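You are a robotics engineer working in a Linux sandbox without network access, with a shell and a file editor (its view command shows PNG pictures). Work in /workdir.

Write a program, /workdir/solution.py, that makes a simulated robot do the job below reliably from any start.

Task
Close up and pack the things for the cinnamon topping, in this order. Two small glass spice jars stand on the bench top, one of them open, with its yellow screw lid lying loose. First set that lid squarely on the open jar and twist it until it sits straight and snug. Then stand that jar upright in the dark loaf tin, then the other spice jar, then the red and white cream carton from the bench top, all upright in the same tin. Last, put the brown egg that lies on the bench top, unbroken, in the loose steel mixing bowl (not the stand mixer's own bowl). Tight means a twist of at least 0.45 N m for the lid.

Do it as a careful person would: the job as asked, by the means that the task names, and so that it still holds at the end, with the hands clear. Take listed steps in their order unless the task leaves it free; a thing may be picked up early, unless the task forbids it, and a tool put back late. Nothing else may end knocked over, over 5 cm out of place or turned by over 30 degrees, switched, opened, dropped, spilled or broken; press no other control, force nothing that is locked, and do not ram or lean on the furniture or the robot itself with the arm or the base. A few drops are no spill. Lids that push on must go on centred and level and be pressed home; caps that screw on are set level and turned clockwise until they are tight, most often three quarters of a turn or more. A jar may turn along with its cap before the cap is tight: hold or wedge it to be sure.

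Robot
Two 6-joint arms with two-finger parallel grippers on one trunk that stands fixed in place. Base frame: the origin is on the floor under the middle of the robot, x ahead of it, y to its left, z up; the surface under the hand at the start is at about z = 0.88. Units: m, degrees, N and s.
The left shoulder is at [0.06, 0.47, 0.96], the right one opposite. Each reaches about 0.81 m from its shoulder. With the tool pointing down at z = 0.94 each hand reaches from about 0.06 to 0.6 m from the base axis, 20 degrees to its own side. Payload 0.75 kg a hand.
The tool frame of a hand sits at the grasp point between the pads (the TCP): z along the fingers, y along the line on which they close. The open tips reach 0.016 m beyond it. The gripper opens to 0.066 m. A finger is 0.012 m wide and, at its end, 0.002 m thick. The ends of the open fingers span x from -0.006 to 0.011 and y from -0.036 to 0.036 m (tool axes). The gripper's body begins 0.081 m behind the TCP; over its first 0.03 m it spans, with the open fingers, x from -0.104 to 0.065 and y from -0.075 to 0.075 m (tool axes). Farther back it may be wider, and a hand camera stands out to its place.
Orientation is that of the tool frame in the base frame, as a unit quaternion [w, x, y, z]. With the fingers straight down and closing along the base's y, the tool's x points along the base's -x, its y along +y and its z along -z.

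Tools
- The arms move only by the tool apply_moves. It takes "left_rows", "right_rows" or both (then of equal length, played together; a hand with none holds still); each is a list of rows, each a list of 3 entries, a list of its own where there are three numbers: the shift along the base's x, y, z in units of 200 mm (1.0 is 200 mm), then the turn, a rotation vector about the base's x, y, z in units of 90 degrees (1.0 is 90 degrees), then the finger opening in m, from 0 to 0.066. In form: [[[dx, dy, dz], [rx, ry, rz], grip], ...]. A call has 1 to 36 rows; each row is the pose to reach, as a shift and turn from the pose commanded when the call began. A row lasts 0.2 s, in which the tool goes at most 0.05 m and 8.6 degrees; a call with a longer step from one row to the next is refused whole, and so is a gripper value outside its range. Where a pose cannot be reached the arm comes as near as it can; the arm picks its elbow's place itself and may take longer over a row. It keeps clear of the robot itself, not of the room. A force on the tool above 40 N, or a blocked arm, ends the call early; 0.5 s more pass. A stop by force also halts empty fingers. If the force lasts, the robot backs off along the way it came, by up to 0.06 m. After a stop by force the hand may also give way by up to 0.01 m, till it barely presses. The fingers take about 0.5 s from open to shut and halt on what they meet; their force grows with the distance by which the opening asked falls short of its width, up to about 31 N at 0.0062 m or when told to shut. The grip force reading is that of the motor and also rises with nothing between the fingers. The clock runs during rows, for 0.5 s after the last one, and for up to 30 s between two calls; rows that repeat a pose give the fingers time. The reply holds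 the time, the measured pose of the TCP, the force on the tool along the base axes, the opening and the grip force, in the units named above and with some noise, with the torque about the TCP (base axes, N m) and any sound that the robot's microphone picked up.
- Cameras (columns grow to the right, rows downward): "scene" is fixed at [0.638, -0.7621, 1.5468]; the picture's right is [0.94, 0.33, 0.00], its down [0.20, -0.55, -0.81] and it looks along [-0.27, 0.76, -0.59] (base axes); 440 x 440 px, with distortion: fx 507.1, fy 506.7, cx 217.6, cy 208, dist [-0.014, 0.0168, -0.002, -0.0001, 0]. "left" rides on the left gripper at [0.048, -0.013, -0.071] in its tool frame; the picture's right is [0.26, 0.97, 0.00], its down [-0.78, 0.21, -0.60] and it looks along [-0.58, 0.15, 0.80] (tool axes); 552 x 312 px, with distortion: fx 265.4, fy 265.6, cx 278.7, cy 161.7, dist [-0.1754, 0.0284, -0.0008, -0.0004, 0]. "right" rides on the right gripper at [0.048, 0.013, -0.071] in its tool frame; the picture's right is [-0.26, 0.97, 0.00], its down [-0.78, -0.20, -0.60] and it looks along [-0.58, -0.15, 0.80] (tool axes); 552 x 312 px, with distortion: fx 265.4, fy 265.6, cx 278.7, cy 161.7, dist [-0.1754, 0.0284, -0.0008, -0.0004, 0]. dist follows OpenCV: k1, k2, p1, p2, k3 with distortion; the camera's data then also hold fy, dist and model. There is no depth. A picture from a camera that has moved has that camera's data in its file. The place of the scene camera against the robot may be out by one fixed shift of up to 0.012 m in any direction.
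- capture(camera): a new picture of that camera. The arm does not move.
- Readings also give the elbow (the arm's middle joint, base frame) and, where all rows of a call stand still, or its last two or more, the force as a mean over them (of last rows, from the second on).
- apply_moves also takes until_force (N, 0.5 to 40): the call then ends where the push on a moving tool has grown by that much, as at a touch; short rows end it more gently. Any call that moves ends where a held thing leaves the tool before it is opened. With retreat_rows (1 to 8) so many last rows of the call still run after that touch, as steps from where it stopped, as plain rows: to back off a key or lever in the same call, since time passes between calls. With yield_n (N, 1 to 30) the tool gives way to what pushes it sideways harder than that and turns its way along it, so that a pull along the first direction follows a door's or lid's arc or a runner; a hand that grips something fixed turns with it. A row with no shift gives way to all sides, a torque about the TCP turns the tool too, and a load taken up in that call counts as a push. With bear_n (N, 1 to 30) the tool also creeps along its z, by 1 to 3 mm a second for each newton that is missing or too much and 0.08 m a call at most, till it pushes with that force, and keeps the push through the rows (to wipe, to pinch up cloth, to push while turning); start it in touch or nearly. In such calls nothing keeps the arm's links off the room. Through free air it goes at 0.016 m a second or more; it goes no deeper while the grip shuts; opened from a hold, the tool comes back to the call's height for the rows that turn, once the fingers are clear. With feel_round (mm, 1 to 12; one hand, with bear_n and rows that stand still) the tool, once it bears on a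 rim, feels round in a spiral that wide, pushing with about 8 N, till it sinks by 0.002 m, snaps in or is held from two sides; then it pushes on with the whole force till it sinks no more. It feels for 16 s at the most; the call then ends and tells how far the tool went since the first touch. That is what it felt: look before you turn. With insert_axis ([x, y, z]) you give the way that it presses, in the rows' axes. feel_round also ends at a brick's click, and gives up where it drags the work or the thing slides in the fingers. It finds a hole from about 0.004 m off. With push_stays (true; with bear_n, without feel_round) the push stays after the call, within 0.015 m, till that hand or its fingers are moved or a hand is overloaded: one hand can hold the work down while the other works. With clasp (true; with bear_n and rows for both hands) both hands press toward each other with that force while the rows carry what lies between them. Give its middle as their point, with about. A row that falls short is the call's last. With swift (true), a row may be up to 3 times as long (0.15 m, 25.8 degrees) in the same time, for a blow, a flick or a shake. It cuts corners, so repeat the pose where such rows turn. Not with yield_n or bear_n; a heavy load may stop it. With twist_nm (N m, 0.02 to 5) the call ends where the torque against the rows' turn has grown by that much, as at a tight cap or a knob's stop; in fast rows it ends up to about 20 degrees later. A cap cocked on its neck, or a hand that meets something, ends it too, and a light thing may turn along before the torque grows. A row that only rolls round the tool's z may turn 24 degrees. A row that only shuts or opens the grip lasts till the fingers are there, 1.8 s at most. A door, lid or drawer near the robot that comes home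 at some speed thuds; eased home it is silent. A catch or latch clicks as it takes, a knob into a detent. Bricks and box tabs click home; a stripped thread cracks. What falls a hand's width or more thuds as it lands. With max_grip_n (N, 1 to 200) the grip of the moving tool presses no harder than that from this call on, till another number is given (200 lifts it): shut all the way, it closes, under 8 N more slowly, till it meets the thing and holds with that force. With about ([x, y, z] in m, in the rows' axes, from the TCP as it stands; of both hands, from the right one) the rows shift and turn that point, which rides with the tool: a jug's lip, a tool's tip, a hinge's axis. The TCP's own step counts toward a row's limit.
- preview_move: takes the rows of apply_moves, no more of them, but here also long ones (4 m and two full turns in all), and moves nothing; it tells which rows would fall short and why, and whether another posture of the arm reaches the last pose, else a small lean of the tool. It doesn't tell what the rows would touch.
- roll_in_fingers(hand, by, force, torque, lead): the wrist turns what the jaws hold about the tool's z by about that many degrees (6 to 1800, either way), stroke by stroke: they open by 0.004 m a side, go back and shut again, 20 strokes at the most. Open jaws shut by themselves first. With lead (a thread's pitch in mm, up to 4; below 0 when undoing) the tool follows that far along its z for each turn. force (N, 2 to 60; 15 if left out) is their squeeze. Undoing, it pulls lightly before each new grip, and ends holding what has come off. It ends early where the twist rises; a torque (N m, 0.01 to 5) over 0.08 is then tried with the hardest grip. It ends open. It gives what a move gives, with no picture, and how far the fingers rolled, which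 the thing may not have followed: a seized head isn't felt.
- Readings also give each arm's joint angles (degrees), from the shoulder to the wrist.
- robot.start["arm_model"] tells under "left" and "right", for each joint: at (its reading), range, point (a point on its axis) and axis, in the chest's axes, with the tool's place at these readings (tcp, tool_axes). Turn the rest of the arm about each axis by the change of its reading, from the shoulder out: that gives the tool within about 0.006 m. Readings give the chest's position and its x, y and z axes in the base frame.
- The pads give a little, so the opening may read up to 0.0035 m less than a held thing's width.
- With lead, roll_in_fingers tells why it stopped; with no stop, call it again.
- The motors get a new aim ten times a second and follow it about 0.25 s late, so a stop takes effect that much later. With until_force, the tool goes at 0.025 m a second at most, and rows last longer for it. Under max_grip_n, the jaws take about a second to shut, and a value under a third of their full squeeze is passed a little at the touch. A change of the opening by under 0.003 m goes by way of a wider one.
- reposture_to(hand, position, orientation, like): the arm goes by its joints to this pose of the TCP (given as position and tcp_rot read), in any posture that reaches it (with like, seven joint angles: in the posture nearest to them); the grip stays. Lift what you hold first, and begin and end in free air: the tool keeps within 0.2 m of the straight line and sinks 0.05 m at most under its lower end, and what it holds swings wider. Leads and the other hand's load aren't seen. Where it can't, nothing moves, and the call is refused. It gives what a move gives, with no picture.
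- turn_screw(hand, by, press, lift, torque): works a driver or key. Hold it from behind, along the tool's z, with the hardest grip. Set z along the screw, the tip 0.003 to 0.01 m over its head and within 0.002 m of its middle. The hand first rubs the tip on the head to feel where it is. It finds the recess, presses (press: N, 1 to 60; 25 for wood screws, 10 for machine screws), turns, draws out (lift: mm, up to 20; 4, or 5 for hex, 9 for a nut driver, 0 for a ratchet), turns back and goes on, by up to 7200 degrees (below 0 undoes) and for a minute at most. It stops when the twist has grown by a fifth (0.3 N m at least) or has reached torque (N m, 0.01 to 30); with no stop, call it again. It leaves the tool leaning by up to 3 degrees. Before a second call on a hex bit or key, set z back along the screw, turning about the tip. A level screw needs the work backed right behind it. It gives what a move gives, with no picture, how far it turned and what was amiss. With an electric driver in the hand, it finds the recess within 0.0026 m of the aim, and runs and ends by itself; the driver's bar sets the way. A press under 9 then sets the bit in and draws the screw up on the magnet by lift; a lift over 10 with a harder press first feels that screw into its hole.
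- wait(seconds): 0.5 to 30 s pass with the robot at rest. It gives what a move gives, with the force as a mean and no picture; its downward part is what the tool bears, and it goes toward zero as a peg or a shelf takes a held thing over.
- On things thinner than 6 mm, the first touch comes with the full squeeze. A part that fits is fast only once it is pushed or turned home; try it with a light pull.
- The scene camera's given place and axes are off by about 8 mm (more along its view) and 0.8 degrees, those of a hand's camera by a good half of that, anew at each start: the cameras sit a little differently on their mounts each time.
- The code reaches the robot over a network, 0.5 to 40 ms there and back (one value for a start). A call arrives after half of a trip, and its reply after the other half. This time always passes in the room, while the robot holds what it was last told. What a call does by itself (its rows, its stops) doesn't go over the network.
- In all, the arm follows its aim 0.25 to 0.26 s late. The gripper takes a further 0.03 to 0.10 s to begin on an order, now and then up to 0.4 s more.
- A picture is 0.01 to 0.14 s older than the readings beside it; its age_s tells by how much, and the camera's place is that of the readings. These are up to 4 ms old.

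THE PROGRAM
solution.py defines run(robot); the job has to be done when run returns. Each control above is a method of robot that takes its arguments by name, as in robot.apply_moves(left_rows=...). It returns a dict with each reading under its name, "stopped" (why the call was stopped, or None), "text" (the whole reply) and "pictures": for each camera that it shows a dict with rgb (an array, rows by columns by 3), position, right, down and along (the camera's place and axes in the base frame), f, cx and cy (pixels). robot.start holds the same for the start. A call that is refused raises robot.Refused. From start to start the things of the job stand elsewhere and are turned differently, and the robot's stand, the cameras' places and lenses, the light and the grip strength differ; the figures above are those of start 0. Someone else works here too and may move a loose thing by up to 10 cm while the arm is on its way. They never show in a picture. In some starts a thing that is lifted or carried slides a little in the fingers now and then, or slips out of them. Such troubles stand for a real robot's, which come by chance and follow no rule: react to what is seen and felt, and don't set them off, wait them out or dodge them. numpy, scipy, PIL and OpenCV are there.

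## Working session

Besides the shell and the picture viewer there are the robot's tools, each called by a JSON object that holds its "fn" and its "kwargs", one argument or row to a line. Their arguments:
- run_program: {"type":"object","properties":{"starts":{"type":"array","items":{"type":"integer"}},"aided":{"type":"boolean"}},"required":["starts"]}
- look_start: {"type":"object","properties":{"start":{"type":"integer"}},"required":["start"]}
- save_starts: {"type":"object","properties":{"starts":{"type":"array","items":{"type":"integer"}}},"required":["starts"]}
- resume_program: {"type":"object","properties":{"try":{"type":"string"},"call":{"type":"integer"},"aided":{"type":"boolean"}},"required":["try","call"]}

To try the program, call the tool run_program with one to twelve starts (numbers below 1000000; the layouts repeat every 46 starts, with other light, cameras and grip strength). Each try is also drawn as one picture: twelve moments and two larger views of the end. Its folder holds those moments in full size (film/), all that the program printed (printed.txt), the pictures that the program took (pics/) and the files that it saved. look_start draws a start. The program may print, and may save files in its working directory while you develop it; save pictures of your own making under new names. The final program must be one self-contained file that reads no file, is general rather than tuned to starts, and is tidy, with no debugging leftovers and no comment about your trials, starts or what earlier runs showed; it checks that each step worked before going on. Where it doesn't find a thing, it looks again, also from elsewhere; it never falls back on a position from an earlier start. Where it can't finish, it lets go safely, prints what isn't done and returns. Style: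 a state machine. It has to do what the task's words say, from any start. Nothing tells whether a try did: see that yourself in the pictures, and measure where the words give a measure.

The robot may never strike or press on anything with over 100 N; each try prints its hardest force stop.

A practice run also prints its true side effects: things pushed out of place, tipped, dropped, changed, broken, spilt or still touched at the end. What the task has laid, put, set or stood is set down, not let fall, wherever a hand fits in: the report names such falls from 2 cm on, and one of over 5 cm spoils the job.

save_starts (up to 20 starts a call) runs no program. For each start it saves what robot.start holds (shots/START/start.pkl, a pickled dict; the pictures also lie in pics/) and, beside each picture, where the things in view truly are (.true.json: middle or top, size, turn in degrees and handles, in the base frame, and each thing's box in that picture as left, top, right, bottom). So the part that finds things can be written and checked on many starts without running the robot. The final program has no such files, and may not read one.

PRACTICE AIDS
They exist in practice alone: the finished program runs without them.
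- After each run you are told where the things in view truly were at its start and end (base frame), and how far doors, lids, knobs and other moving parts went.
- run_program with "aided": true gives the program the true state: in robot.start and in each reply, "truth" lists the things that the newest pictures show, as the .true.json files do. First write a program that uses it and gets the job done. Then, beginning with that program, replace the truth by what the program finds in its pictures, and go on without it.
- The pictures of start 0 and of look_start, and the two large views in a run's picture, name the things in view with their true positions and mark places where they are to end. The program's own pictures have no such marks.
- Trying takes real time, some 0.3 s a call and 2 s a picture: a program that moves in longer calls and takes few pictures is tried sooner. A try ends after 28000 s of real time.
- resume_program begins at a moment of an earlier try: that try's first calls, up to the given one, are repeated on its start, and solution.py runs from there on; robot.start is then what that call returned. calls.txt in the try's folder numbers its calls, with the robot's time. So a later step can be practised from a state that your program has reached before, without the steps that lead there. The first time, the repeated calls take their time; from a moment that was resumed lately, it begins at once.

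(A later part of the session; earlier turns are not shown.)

```bash
cd /workdir; ls; wc -l src/*; cat dev/b.sh; cat src/p8_job.py
```

```text
a.png
dev
m1.png
m2.png
pics
runs
shots
solution.py
src
start0
  291 src/p1_base.py
   71 src/p2_calib.py
  108 src/p3_shapes.py
  194 src/p4_vision.py
  136 src/p5_hand.py
  415 src/p6_plan.py
  179 src/p7_scout.py
  464 src/p8_job.py
 1858 total
#!/bin/bash
# b.sh: build the program with recorder and spy;  b.sh final: without
cd /workdir
if [ "$1" = final ]; then cat src/p[1-9]*.py > solution.py; else cat src/p[1-9]*.py dev/rec.py dev/spy.py $1 > solution.py; fi
python3 -c "import solution" && python3 -m pyflakes solution.py 2>/dev/null | head


# ---------------------------------------------------------------------------------------------
# The job as a state machine: each state returns the next one
# ---------------------------------------------------------------------------------------------

Errand = collections.namedtuple("Errand", "name goals destination")


class Job(Scout):
    PATIENCE = 20
    # Torque readings, which hold about 0.08 N m of the wrist's own friction, and degrees of turn.
    SNUG, ENOUGH, TIGHT, FIRM = 0.4, 0.53, 0.58, 0.68
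    LEAST_TURN, MOST_TURN = 100, 800

    def __init__(self, robot):
        super().__init__(robot)
        self.refusal = robot.Refused
        self.holder, self.turner = self.hands
        self.overview, self.surveyed, self.bowl_home = [], False, None
        self.turned, self.tight = None, False
        self.hand, self.errand, self.transfer = self.turner, None, None
        self.attempts = collections.Counter()

    def run(self):
        state = self.survey
        while state:
            try:
                state = state()
            except (Setback, self.refusal) as trouble:
                print(f"Setback in {state.__name__}: {trouble}")
                self.attempts["recovery"] += 1
                state = self.recover if self.attempts["recovery"] <= self.PATIENCE else self.give_up
        print("Not done: " + "; ".join(self.steps_left()) if self.steps_left() else "The job is done.")

    def is_in(self, name, vessel):
        return name in self.things and vessel in self.things and self.things[vessel].holds(self.things[name])

    def packed(self, name):
        return self.is_in(name, "tin") and self.things[name].upright()

    def steps_left(self):
        return ([] if self.tight else ["screw the lid on tight"]) + [
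            f"stand the {name} in the tin" for name in TIN_SLOTS if not self.packed(name)
        ] + ([] if self.is_in("egg", "bowl") else ["put the egg in the bowl"]) + [
            f"find the {name}" for name in sorted(self.lost)]

    # ----- States: looking and deciding -----

    def survey(self):
        """Calibrate the arms, then find the bench and everything on it."""
        views = self.overview = self.overview + self.tour()
        if calibrate([hand.arm for hand in self.hands], views) < 150:
            raise Setback("too little is seen to calibrate the arms")
        self.things.clear()
        for name in SHAPES:
            self.find(name, views, nearby=False)
        missing = [name for name in SHAPES if name not in self.things]
        if missing:
            raise Setback("not seen: " + ", ".join(missing))
        self.room.bench = np.median([thing.foot() for thing in self.things.values()])
        self.things.update({name: self.room.resting(name) for name in self.things})
        self.room.edge, self.surveyed = Plan(views, self.room.bench).front_edge(), True
        return self.choose

    def review(self):
        """Stand back and see how things stand after a step."""
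        views = [self.look(self.hand)]
        for hand in sorted(self.hands, key=lambda hand: -hand.pose()[2, 3]):
            self.park(hand, self.things[self.errand.name].middle())
        views += [self.look(hand) for hand in self.hands]
        showing = self.in_view(self.errand.name, views)
        if showing:
            self.sight(self.errand.name, showing)
        self.track(views, self.errand.name)
        return self.choose

    def seek(self):
        """Look all over the bench for what is lost, checking first that nothing stands in a false place."""
        self.attempts.update("seek " + name for name in self.lost)
        views = self.tour()
        self.track(views)
        for name in sorted(self.lost):
            self.find(name, views, nearby=False)
        return self.choose

    def choose(self):
        """Take up the first step that is still open."""
        if any(self.attempts["seek " + name] < 2 for name in self.lost):
            return self.seek
        if not self.tight:
            return self.choose_capping()
        for name in TIN_SLOTS:
            if not self.packed(name):
                return self.begin(Errand(name, lambda: tin_goals(self.room, name), "tin"))
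        if not self.is_in("egg", "bowl"):
            return self.choose_egg()
        if self.bowl_home is not None and norm(self.things["bowl"].pose[:3, 3] - self.bowl_home) > 0.04:
            return self.begin(Errand("bowl", self.bowl_back_goals, None))
        return None

    def choose_capping(self):
        """From when the lid is seen on the neck, it and the jar count as one thing."""
        jar = self.things["open jar"]
        if self.turned is not None and "lid" in self.things and self.room.lid_on_jar():
            jar.shape = LIDDED_JAR
            del self.things["lid"]
        if not jar.upright() or capping_costs(self.room, self.holder, self.turner, jar.pose[None, :3, 3])[0] > 14:
            return self.begin(Errand("open jar", lambda: capping_goals(self.room, self.holder, self.turner), None))
        return self.begin(Errand("lid", self.neck_goals, "open jar")) if "lid" in self.things else self.hold_jar

    def choose_egg(self):
        """A bowl that is too far off, or in the egg's way, is slid nearer first and slid back afterward."""
        room, hand, bowl = self.room, self.turner, self.things["bowl"]
        in_reach = plan_egg_release(room, hand, 0.006 * UP, bowl)[2] < 8
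        if (in_reach and np.isfinite(pick_costs(room, hand, "egg").min())) or self.attempts["bowl"] > 3:
            return self.begin(Errand("egg", None, "bowl"))
        near_goals = bowl_near_goals(room, hand)
        if near_goals[1].min() > 25 and not self.attempts["egg"]:
            return self.begin(self.aside("egg"))
        if self.bowl_home is None:
            self.bowl_home = bowl.pose[:3, 3].copy()
        return self.begin(Errand("bowl", lambda: near_goals, None))

    def begin(self, errand):
        """Plan how to pick a thing so that it can be brought to its goal, or else to a better place to pick it from."""
        self.errand = errand
        self.attempts[errand.name] += 1
        if self.attempts[errand.name] > 8 or self.lost & {errand.name, errand.destination}:
            return self.give_up
        if errand.goals:
            self.transfer = plan_transfer(self.room, self.hands, errand.name, *errand.goals())
        else:
            costs = pick_costs(self.room, self.turner, errand.name)
            self.transfer = Transfer(costs.min(), self.turner, GRIPS[EGG].poses[costs.argmin()])
        too_costly = 15 if errand.name == "lid" and self.attempts["lid"] < 3 else np.inf
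        if not self.transfer or self.transfer.cost >= too_costly:
            self.errand = self.aside(errand.name)
            self.transfer = plan_transfer(self.room, self.hands, errand.name, *self.errand.goals())
        if not self.transfer:
            raise Setback(f"there is no way to move the {errand.name}")
        self.hand, self.attempts["carry"] = self.transfer.hand, 0
        return self.find_neck if self.errand.destination == "open jar" else self.pick

    def aside(self, name):
        """To put a thing on the bench, a step toward the side from which it is best handled."""
        place, side = self.things[name].middle(), 0.2 if name in ("other jar", "carton") else -0.2
        place[1] += np.clip(side - place[1], -0.05, 0.05)
        return Errand(name, lambda: bench_goals(self.room, self.hands, name, place), None)

    def neck_goals(self):
        return standing_goals(self.room, "lid", [self.room.seat()[:3, 3]], [0.0], skip=["open jar"])

    def bowl_back_goals(self):
        place = self.things["bowl"].pose[:3, 3]
        left_over = np.array([0.0, 0.01, 0.02, 0.03])
        return bowl_goals(self.room, self.bowl_home + left_over[:, None] * unit(place - self.bowl_home), 100 * left_over)

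    # ----- States: moving a thing -----

    def close_on(self, hand, name, tool, grip, stand_off):
        """Go in along the fingers to a grasp and shut them."""
        hand.settle(backed(tool, stand_off), 0.003)
        if not hand.approach(tool, tool[:3, 2], 0.0015):
            hand.move(backed(tool, stand_off))
            raise Setback(f"the fingers met something on the way to the {name}")
        hand.set_grip(0.0, max_grip_n=grip.force)
        thing, tool = self.things[name], hand.pose()
        if not grip.fits(hand.width()):
            hand.set_grip(grip.before)
            hand.move(backed(tool, stand_off))
            raise Setback(f"the fingers missed the {name}")
        if not thing.shape.hollow:
            thing.pose = shifted(thing.pose, tool[:3, 1] * ((tool[:3, 3] - thing.middle()) @ tool[:3, 1]))
        hand.load, hand.grasp = name, np.linalg.inv(thing.pose) @ tool

    def find_neck(self):
        """Measure the jar from where its lid is to be put on, as the lid will hide the neck then."""
        hand, planned = self.hand, self.things["open jar"].middle()
        hand.grip = GRIPS[LID].before
        self.swing(hand, shifted(self.transfer.goal @ self.transfer.grasp, 0.025 * UP))
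        if not self.sight("open jar", [self.look(hand)]):
            self.search("open jar")
            return self.choose
        return self.pick if norm(self.things["open jar"].middle() - planned) < 0.012 else self.choose

    def pick(self):
        hand, name, grasp = self.hand, self.errand.name, self.transfer.grasp
        grip, planned = GRIPS[self.things[name].shape], self.things[name].middle()
        hand.grip = grip.before
        self.park(self.other(hand), self.things[self.errand.destination or name].middle())
        self.swing(hand, backed(self.things[name].pose @ grasp, grip.stand_off))
        if not self.sight(name, [self.look(hand)]):
            self.search(name)
            return self.choose
        if norm(self.things[name].middle() - planned) > 0.012:
            return self.choose
        self.close_on(hand, name, self.things[name].pose @ grasp, grip, grip.stand_off)
        if name == "bowl":
            return self.slide
        hand.aloft = True
        hand.move(self.transfer.way[0] if self.transfer.way else shifted(hand.pose(), 0.015 * UP), step=0.015)
        return self.carry if self.errand.goals else self.carry_egg

    def check_load(self):
        hand = self.hand
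        if not GRIPS[self.things[hand.load].shape].fits(hand.width()):
            raise Setback(f"the {hand.load} has left the fingers")
        own, destination = self.look(hand), self.errand.destination
        self.track_load(hand, [own])
        over = destination and norm((self.things[destination].middle() - hand.pose()[:3, 3])[:2]) < 0.1
        jar = self.things["open jar"]
        self.track([own, self.look(self.other(hand))], destination if over else None)
        if destination in self.lost or (destination == "open jar" and self.things["open jar"] is not jar):
            raise Setback(f"the {destination} is not where it was")

    def carry(self):
        """Bring the held thing over its goal, which is planned anew from each look."""
        hand = self.hand
        for _ in range(5):
            self.check_load()
            self.transfer = plan_transfer(self.room, [hand], hand.load, *self.errand.goals(), hand.grasp)
            if not self.transfer:
                raise Setback(f"there is no way to bring the {hand.load} to its place")
            shift, rotation = difference(self.transfer.way[-1], hand.pose())
            if norm(shift) < 0.015 and norm(rotation) < 0.3:
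                return self.set_down
            hand.move(*self.transfer.way, step=0.02)
        raise Setback(f"the {hand.load} does not stay over its place")

    def press(self, end):
        """Go on down to about this pose with the held thing. Returns whether it is borne there."""
        hand = self.hand
        for depth in np.arange(0.003, 0.02, 0.005):
            level = hand.pose()[2, 3]
            hand.move(shifted(end, -depth * UP), step=0.006, free=False)
            if hand.pose()[2, 3] > max(level - 0.003, end[2, 3] - depth + 0.004):
                return True
        return False

    def lower(self, end):
        return self.hand.approach(shifted(end, 0.018 * UP), -UP, 0.002) and self.press(end)

    def seat_lid(self, end):
        """Lower the lid on the neck; where it lands on the rim, it is lifted and tried a little to the side."""
        hand = self.hand
        for aside in [0.0, *ring(0.0016, 0.0, 4)]:
            goal = shifted(end, aside)
            if not hand.approach(shifted(goal, 0.018 * UP), -UP, 0.001):
                return False
            hand.move(shifted(goal, 0.003 * UP), step=0.005, free=False)
            if hand.pose()[2, 3] < end[2, 3] + 0.008:
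                return self.press(goal) and hand.pose()[2, 3] < end[2, 3] + 0.005
        return False

    def let_go(self, hand):
        """Take the load off the arm and open the fingers just clear of the thing."""
        hand.relax()
        hand.aloft = False
        if hand.load:
            self.things[hand.load].pose, hand.load = hand.pose() @ np.linalg.inv(hand.grasp), None
        hand.set_grip(np.clip(hand.width() + 0.014, hand.grip, OPEN), max_grip_n=200.0)

    def withdraw(self, hand):
        """Take the open fingers off the thing: upward as far as the arm reaches, or back if they lie level."""
        tool = hand.pose()
        goals = [shifted(tool, 0.075 * UP), backed(shifted(tool, 0.045 * UP), 0.035), backed(tool, HOLD_BACK)]
        for goal in goals if tool[2, 2] < -0.3 else goals[::-1]:
            if hand.joint_path([goal]) is not None:
                hand.move(goal, step=0.015)
                break

    def set_down(self):
        hand, name, above = self.hand, self.errand.name, self.transfer.way[-1]
        capping, end = self.errand.destination == "open jar", self.transfer.goal @ hand.grasp
        hand.settle(above, 0.003)
        if not (self.seat_lid(end) if capping else self.lower(end)):
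            hand.move(above)
            raise Setback(f"the {name} does not come to rest in its place")
        self.let_go(hand)
        self.things[name].pose = self.transfer.goal
        if capping:
            self.turned = 0.0
        self.withdraw(hand)
        return self.review

    def slide(self):
        """Slide the bowl along the bench by its rim."""
        hand = self.hand
        end = at_level(self.transfer.goal @ hand.grasp, hand.pose()[2, 3])
        hand.move(end, step=0.008)
        self.room.shift("bowl", difference(self.transfer.goal, self.things["bowl"].pose)[0])
        self.let_go(hand)
        self.things["bowl"].pose = self.transfer.goal
        hand.move(backed(hand.pose(), 0.05), step=0.015)
        return self.review

    def carry_egg(self):
        """Bring the egg over the bowl, look again, and put it on the bottom."""
        hand = self.hand
        for _ in range(2):
            self.check_load()
            egg_in_tool = apply(np.linalg.inv(hand.grasp), EGG.middle)
            end, drop, cost = plan_egg_release(self.room, hand, egg_in_tool, self.things["bowl"])
            if np.isinf(cost):
                raise Setback("the bowl is out of reach")
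            self.swing(hand, hand.arm.forward(hand.arm.postures(end)[0] + 0.2 * RISE))
        above, level = hand.pose()[2, 3], end[2, 3]
        hand.dip(level + 0.015)
        if hand.pose()[2, 3] > level + 0.028:
            hand.dip(above)
            raise Setback("the hand met the bowl")
        hand.dip(level - 0.004 - drop, free=False)
        self.let_go(hand)
        self.things["egg"].pose = make_pose(self.things["bowl"].pose[:3, 3] + FLOOR * UP)
        hand.dip(above)
        return self.review

    # ----- States: screwing the lid on -----

    def hold_jar(self):
        """Grip the jar from the side, so that it cannot turn with its lid."""
        hand = self.hand = self.holder
        self.errand = Errand("open jar", None, None)
        self.attempts["hold"] += 1
        if self.attempts["hold"] > 6:
            return self.give_up
        hand.grip, jar = OPEN, self.things["open jar"].pose
        tool = hold_options(self.room, hand, jar[None, :3, 3])[0][0]
        self.swing(hand, backed(tool, HOLD_BACK))
        if not self.sight("open jar", [self.look(hand)]):
            raise Setback("the jar is not where it was")
        tool = shifted(tool, difference(self.things["open jar"].pose, jar)[0])
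        self.close_on(hand, "open jar", tool, JAR_GRIP, HOLD_BACK)
        hand.relax()
        return self.tighten

    def torque(self):
        return self.readings[self.turner.name + "_wrist_torque"][2]

    def spin(self, degrees, step, **options):
        """Turn the last joint of the turning hand; clockwise from above is positive."""
        hand, angles = self.turner, np.linspace(0.0, np.radians(degrees), int(abs(degrees) / step) + 1)[1:]
        return hand.play([hand.aim + [0.0, 0.0, 0.0, 0.0, 0.0, angle] for angle in angles], **options)

    def twist(self):
        """Turn the gripped lid as far as the wrist goes. Returns whether it came to sit snug."""
        while self.turner.read_angles()[5] < np.radians(110):
            before = self.turner.read_angles()[5]
            stopped = self.spin(45, 3, twist_nm=self.SNUG)
            self.turned += np.degrees(self.turner.read_angles()[5] - before)
            if "torque" in (stopped or "") or self.torque() > self.SNUG:
                return True
            if stopped:
                raise Setback(f"the twist was stopped: {stopped}")
        return False

    def firm_up(self):
        """Turn on in small steps until the lid is firm or the jar turns along. Returns the highest torque."""
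        peak = 0.0
        for _ in range(10):
            self.spin(2.5, 2.5)
            peak = max(peak, self.torque())
            if peak > self.FIRM:
                break
        return peak

    def grip_lid(self):
        """Grip the lid from above, with the wrist wound back, and press it lightly on the neck."""
        hand, grip = self.turner, GRIPS[LID]
        hand.grip = grip.before
        axes = np.array([tool_axes(heading, 0) for heading in AROUND])
        tools = make_pose(self.room.seat()[:3, 3] + LID_HOLD * UP, axes)
        first = np.abs(hand.arm.postures(tools)[0][:, 5] + np.radians(145)).argmin()
        self.swing(hand, backed(tools[first], 0.04))
        if not self.sight("open jar", [self.look(hand)]):
            raise Setback("the lid is not seen on the jar")
        self.close_on(hand, "open jar", make_pose(self.room.seat()[:3, 3] + LID_HOLD * UP, axes[first]), grip, 0.04)
        hand.move(shifted(hand.pose(), -0.008 * UP), free=False)

    def tighten(self):
        """One stroke on the lid. A lid that binds at once is cocked; one that never binds is off the thread."""
        self.grip_lid()
        snug = self.twist()
        if snug and self.turned < self.LEAST_TURN:
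            self.spin(-self.turned, 3)
        elif snug:
            self.attempts["firm up"] += 1
            self.tight = self.firm_up() > (self.TIGHT if self.attempts["firm up"] < 3 else self.ENOUGH)
        jar, self.turner.load = self.things["open jar"], None
        jar.pose[:2, 3], jar.shape = self.turner.pose()[:2, 3], JAR if self.tight else LIDDED_JAR
        self.holder.grasp = np.linalg.inv(jar.pose) @ self.holder.pose()
        self.let_go(self.turner)
        self.withdraw(self.turner)
        if self.tight:
            return self.release_jar
        if self.attempts["firm up"] > 4:
            return self.give_up
        if self.turned < self.LEAST_TURN or (self.turned > self.MOST_TURN and not snug):
            self.turned = None
            raise Setback("the lid does not run on its thread")
        return self.tighten

    def release_jar(self):
        """Leave the jar standing well on the bench."""
        hand, jar = self.holder, self.things["open jar"]
        self.park(self.turner)
        inward = np.array([self.room.edge + 0.036 - jar.pose[0, 3], 0.0, 0.0])
        free = self.room.gaps(shifted(jar.pose, inward), JAR.skin, ["open jar"], False).min() > 0.01
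        if inward[0] > 0.005 and free and hand.joint_path([shifted(hand.pose(), inward)]) is not None:
            hand.move(shifted(hand.pose(), inward), step=0.005)
        hand.grip = OPEN
        self.let_go(hand)
        self.withdraw(hand)
        return self.review

    # ----- States: after a setback -----

    def carrying(self, hand):
        return hand.aloft and GRIPS[self.things[hand.load].shape].fits(hand.width())

    def put_down(self, hand):
        """Lower what the hand carries until something bears it."""
        while self.carrying(hand):
            level = hand.pose()[2, 3]
            hand.move(shifted(hand.pose(), -0.015 * UP), step=0.006, free=False)
            hand.aloft = hand.pose()[2, 3] < level - 0.004

    def get_clear(self, hand):
        name = hand.load
        if not hand.grip:
            self.let_go(hand)
        if name:
            self.things[name] = self.room.resting(name)
        if hand.pose()[2, 3] < self.room.bench + 0.2:
            self.withdraw(hand)

    def recover(self):
        """Go on with a thing that is still held, or put it aside; else get clear and look again."""
        if not self.surveyed:
            return self.survey if self.tours < 3 else self.give_up
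        if self.carrying(self.hand):
            self.attempts["carry"] += 1
            if self.attempts["carry"] > 2 or self.hand.load == "lid" or self.errand.destination in self.lost:
                self.errand = self.aside(self.hand.load)
            if self.attempts["carry"] < 6:
                return self.carry if self.errand.goals else self.carry_egg
            self.put_down(self.hand)
        for hand in (self.turner, self.holder):
            self.get_clear(hand)
        if self.things["open jar"].shape is LIDDED_JAR:
            self.things["open jar"].shape, self.things["lid"] = OPEN_JAR, Thing(LID, self.room.seat())
        return self.review

    def give_up(self):
        """Put down what is held and take the hands away."""
        for hand in (self.turner, self.holder):
            for step in (self.put_down, self.get_clear, self.park):
                with contextlib.suppress(Setback, self.refusal):
                    step(hand)


def run(robot):
    Job(robot).run()
```

```bash
cd /workdir; cat src/p7_scout.py
```

```text
# ---------------------------------------------------------------------------------------------
# Keeping track of the things
# ---------------------------------------------------------------------------------------------

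SHAPES = {"tin": TIN, "bowl": BOWL, "carton": CARTON, "other jar": JAR, "lid": LID, "open jar": OPEN_JAR, "egg": EGG}
MIDDLE = np.array([0.42, 0.0, BENCH])

# Poses (x, y, z, heading, lean, roll) that show the whole bench and work every joint.
TOUR = {"left": [(0.20, 0.51, 1.18, 5, 30, 75), (0.26, 0.37, 1.17, -20, 30, 85), (0.27, 0.29, 1.16, -70, -5, 0),
                 (0.21, 0.30, 1.14, -55, 35, -50), (0.34, 0.31, 1.29, -70, 40, -80), (0.45, 0.14, 1.21, -50, 35, -45),
                 (0.27, 0.18, 1.20, -30, 35, 0), (0.20, 0.07, 1.24, -50, 40, 0), (0.21, 0.07, 1.17, -50, 20, 0),
                 (0.18, 0.02, 1.10, -15, 20, -45), (0.24, 0.08, 1.18, 10, 20, 0)],
        "right": [(0.18, -0.24, 1.25, 25, 35, 80), (0.50, -0.24, 1.16, -20, 30, 35), (0.47, -0.25, 1.17, 50, 25, 85),
                  (0.47, -0.20, 1.25, 5, 40, 0), (0.43, -0.12, 1.19, 10, 35, 0), (0.42, -0.14, 1.11, -25, 5, 0),
                  (0.22, -0.05, 1.16, 10, 25, 15), (0.30, -0.18, 1.14, -15, -15, -30),
                  (0.29, -0.19, 1.13, 10, 25, -65), (0.42, -0.19, 1.18, 60, 10, -40), (0.30, -0.19, 1.24, 35, 15, 0)]}


class Scout:
    """Moves the hands through free air and keeps the picture of the room up to date."""

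    SEEN, FOUND = 0.38, 0.48

    def __init__(self, robot):
        self.readings = dict(robot.start)
        self.hands = [Hand(robot, name, self.readings) for name in HANDS]
        self.room = Room()
        self.things = self.room.things
        self.tours, self.false_alarms, self.lost = 0, collections.Counter(), set()

    def other(self, hand):
        return self.hands[1 - self.hands.index(hand)]

    def look(self, hand):
        view, other = hand.look(), self.other(hand)
        view.other_hand = [carried(other.pose(), spheres) for spheres in (finger_spheres(other.width()), BODY_SPHERES)]
        return view

    def travel(self, hand, goal):
        spheres = loaded_spheres(self.things[hand.load].shape, hand.grasp) if hand.load else gripper_spheres(OPEN)
        path = plan_swing(self.room, hand, goal, spheres, self.other(hand), [hand.load])
        if path is None:
            raise Setback(f"the {hand.name} hand has no free way")
        hand.run(path)
        if hand.load:
            self.things[hand.load].pose = hand.pose() @ np.linalg.inv(hand.grasp)

    def park(self, hand, target=None):
        """Take a free hand out of the way, facing the target if there is one."""
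        goal = lookout(hand, MIDDLE if target is None else target)
        shift, rotation = difference(goal, hand.pose())
        if not hand.load and (norm(shift) > 0.02 or (target is not None and norm(rotation) > 0.15)):
            self.travel(hand, goal)

    def swing(self, hand, goal):
        self.park(self.other(hand))
        self.travel(hand, goal)

    def look_from(self, poses_of):
        """Pictures by each free hand from those poses, listed by the given function, that it can get to."""
        views = []
        for hand in [hand for hand in self.hands if not hand.load]:
            for pose in poses_of(hand):
                with contextlib.suppress(Setback):
                    self.swing(hand, pose)
                    views.append(self.look(hand))
            self.park(hand)
        return views

    def tour(self):
        """Pictures of the whole bench, taken from other places each time."""
        aside = np.array([(0, 0, 0, 0, 0, 0), (0.02, -0.02, 0.02, 15, -10, 0), (0.02, 0.02, 0, -15, -5, 0)])[self.tours % 3]
        self.tours += 1
        return self.look_from(lambda hand: [make_pose(row[:3], tool_axes(*row[3:])) for row in TOUR[hand.name] + aside])

    def in_view(self, name, views):
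        thing, others = self.things[name], self.room.others(name)
        points = apply(thing.pose, thing.shape.skin[:, :3])
        points = points[points[:, 2] > thing.middle()[2]]
        return [view for view in views if norm(thing.middle() - view.position) < 0.75
                and view.shows(view.project(points), view.hidden(thing, others)).mean() > 0.7]

    def refit(self, name, views, shift=0.012):
        thing = self.room.resting(name)
        degrees = 800 * shift if thing.shape.symmetry or not thing.upright() else 0.0
        rounds = (1.0, 0.3, 0.08) if shift < 0.02 else (1.0, 0.4, 0.15, 0.04)
        return fit(thing, views, bench_moves(shift, degrees, 0.003), self.room.others(name), rounds)

    def marked(self, name, views, aside=0.0):
        """How much more of a thing's colour shows where it should than round about."""
        thing = self.things[name]
        if not thing.shape.mark:
            return 0.0
        colour, height, radius = thing.shape.mark

        def share(view, size):
            pixels = view.project(apply(thing.pose, height * UP) + aside + ring(size * radius, 0.0, 12))
            shown = view.shows(pixels, view.fingers)
            return sample(view.colours[colour], pixels[None])[0] @ shown / max(shown.sum(), 4)

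        return np.median([share(view, 0.5) - share(view, 2.4) for view in views])

    def confirms(self, name, views, seen, lenient=True):
        """Whether a fit near a thing's place shows it there. Each needless search for it lowers the bar."""
        least = seen.shape.chance - 0.06 * lenient * self.false_alarms[name]
        return (seen.score + 0.3 * self.marked(name, views) > least
                and seen.score > self.refit(name, views, 0.03).score - 0.15)

    def sight(self, name, views):
        """Measure anew where a thing is, near its last place. Returns whether it is seen there."""
        seen = self.refit(name, views)
        there = self.confirms(name, views, seen)
        if there:
            self.things[name] = seen if seen.score > self.SEEN else self.things[name]
            self.lost.discard(name)
        return there

    def stays(self, name, views, lenient=True):
        """Whether the views show a thing in its place. What lies in the bowl may have rolled a little."""
        if name in self.room.within("bowl")[1:]:
            if max(self.marked(name, views, aside) for aside in [0.0, *ring(0.02, 0.0, 8)]) > 0.4:
                return True
        return self.confirms(name, views, self.refit(name, views, 0.007), lenient)

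    def find(self, name, views, nearby=True):
        """Look for a thing in the views, near its last place or all over the bench. Returns whether it is found."""
        known = self.things.get(name)
        shape = known.shape if known else SHAPES[name]
        plan = Plan(views, self.room.bench, *((known.middle()[:2], (0.26, 0.26)) if nearby else ()))
        found = [plan.find(shape, self.room.others(name), rest, 0.005) for rest in shape.rests()]
        if known:
            found.append(self.refit(name, views))
        if known and name == "lid":
            found.append(fit(Thing(LID, self.room.seat()), views, bench_moves(0.012, 0.0, 0.003)))
        best = max(filter(None, found), key=lambda thing: thing.score, default=None)
        if not best or best.score < self.FOUND:
            return False
        if known:
            self.room.shift(name, best.pose[:3, 3] - known.pose[:3, 3])
        self.things[name] = best
        self.lost.discard(name)
        return True

    def search(self, name):
        """Look from several sides for a thing that may not be where it was. If it is not found, it is lost."""
        target = self.things[name].middle()
        views = self.look_from(lambda hand: viewpoints(self.room, hand, target) + [lookout(hand, target)])
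        showing = self.in_view(name, views)
        self.lost.add(name)
        if showing and self.stays(name, showing, lenient=False):
            self.sight(name, showing)
            self.lost.discard(name)
        else:
            self.find(name, views)
        self.false_alarms[name] += name not in self.lost and norm(self.things[name].middle() - target) < 0.012

    def track(self, views, needed=None):
        """Check that the things in view are still in their places, and search for those that are not."""
        unseen = self.lost | {hand.load for hand in self.hands}
        for name in [name for name in self.things if name not in unseen]:
            showing = self.in_view(name, views)
            if (showing or name == needed) and not self.stays(name, showing or views):
                self.search(name)

    def track_load(self, hand, views):
        """See how the held thing sits in the fingers, in which it may have slid or turned."""
        tool, thing = hand.pose(), self.things[hand.load]
        thing.pose = tool @ np.linalg.inv(hand.grasp)
        x, y, z = tool[:3, :3].T
        still = np.zeros(3)
        moves = np.array([np.r_[0.004 * x, still], np.r_[0.003 * y, still], np.r_[0.005 * z, still],
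                          np.r_[still, 0.1 * y]])
        starts = [Thing(thing.shape, shifted(thing.pose, -slide * UP)) for slide in np.arange(0.0, 0.04, 0.009)]
        fits = [fit(start, views, moves, self.room.others(hand.load), (1.0, 0.5, 0.2, 0.08)) for start in starts]
        best = max(fits, key=lambda seen: seen.score + 0.06 * (seen is fits[0]))
        if best.score > self.SEEN:
            self.things[hand.load], hand.grasp = best, np.linalg.inv(best.pose) @ tool
```

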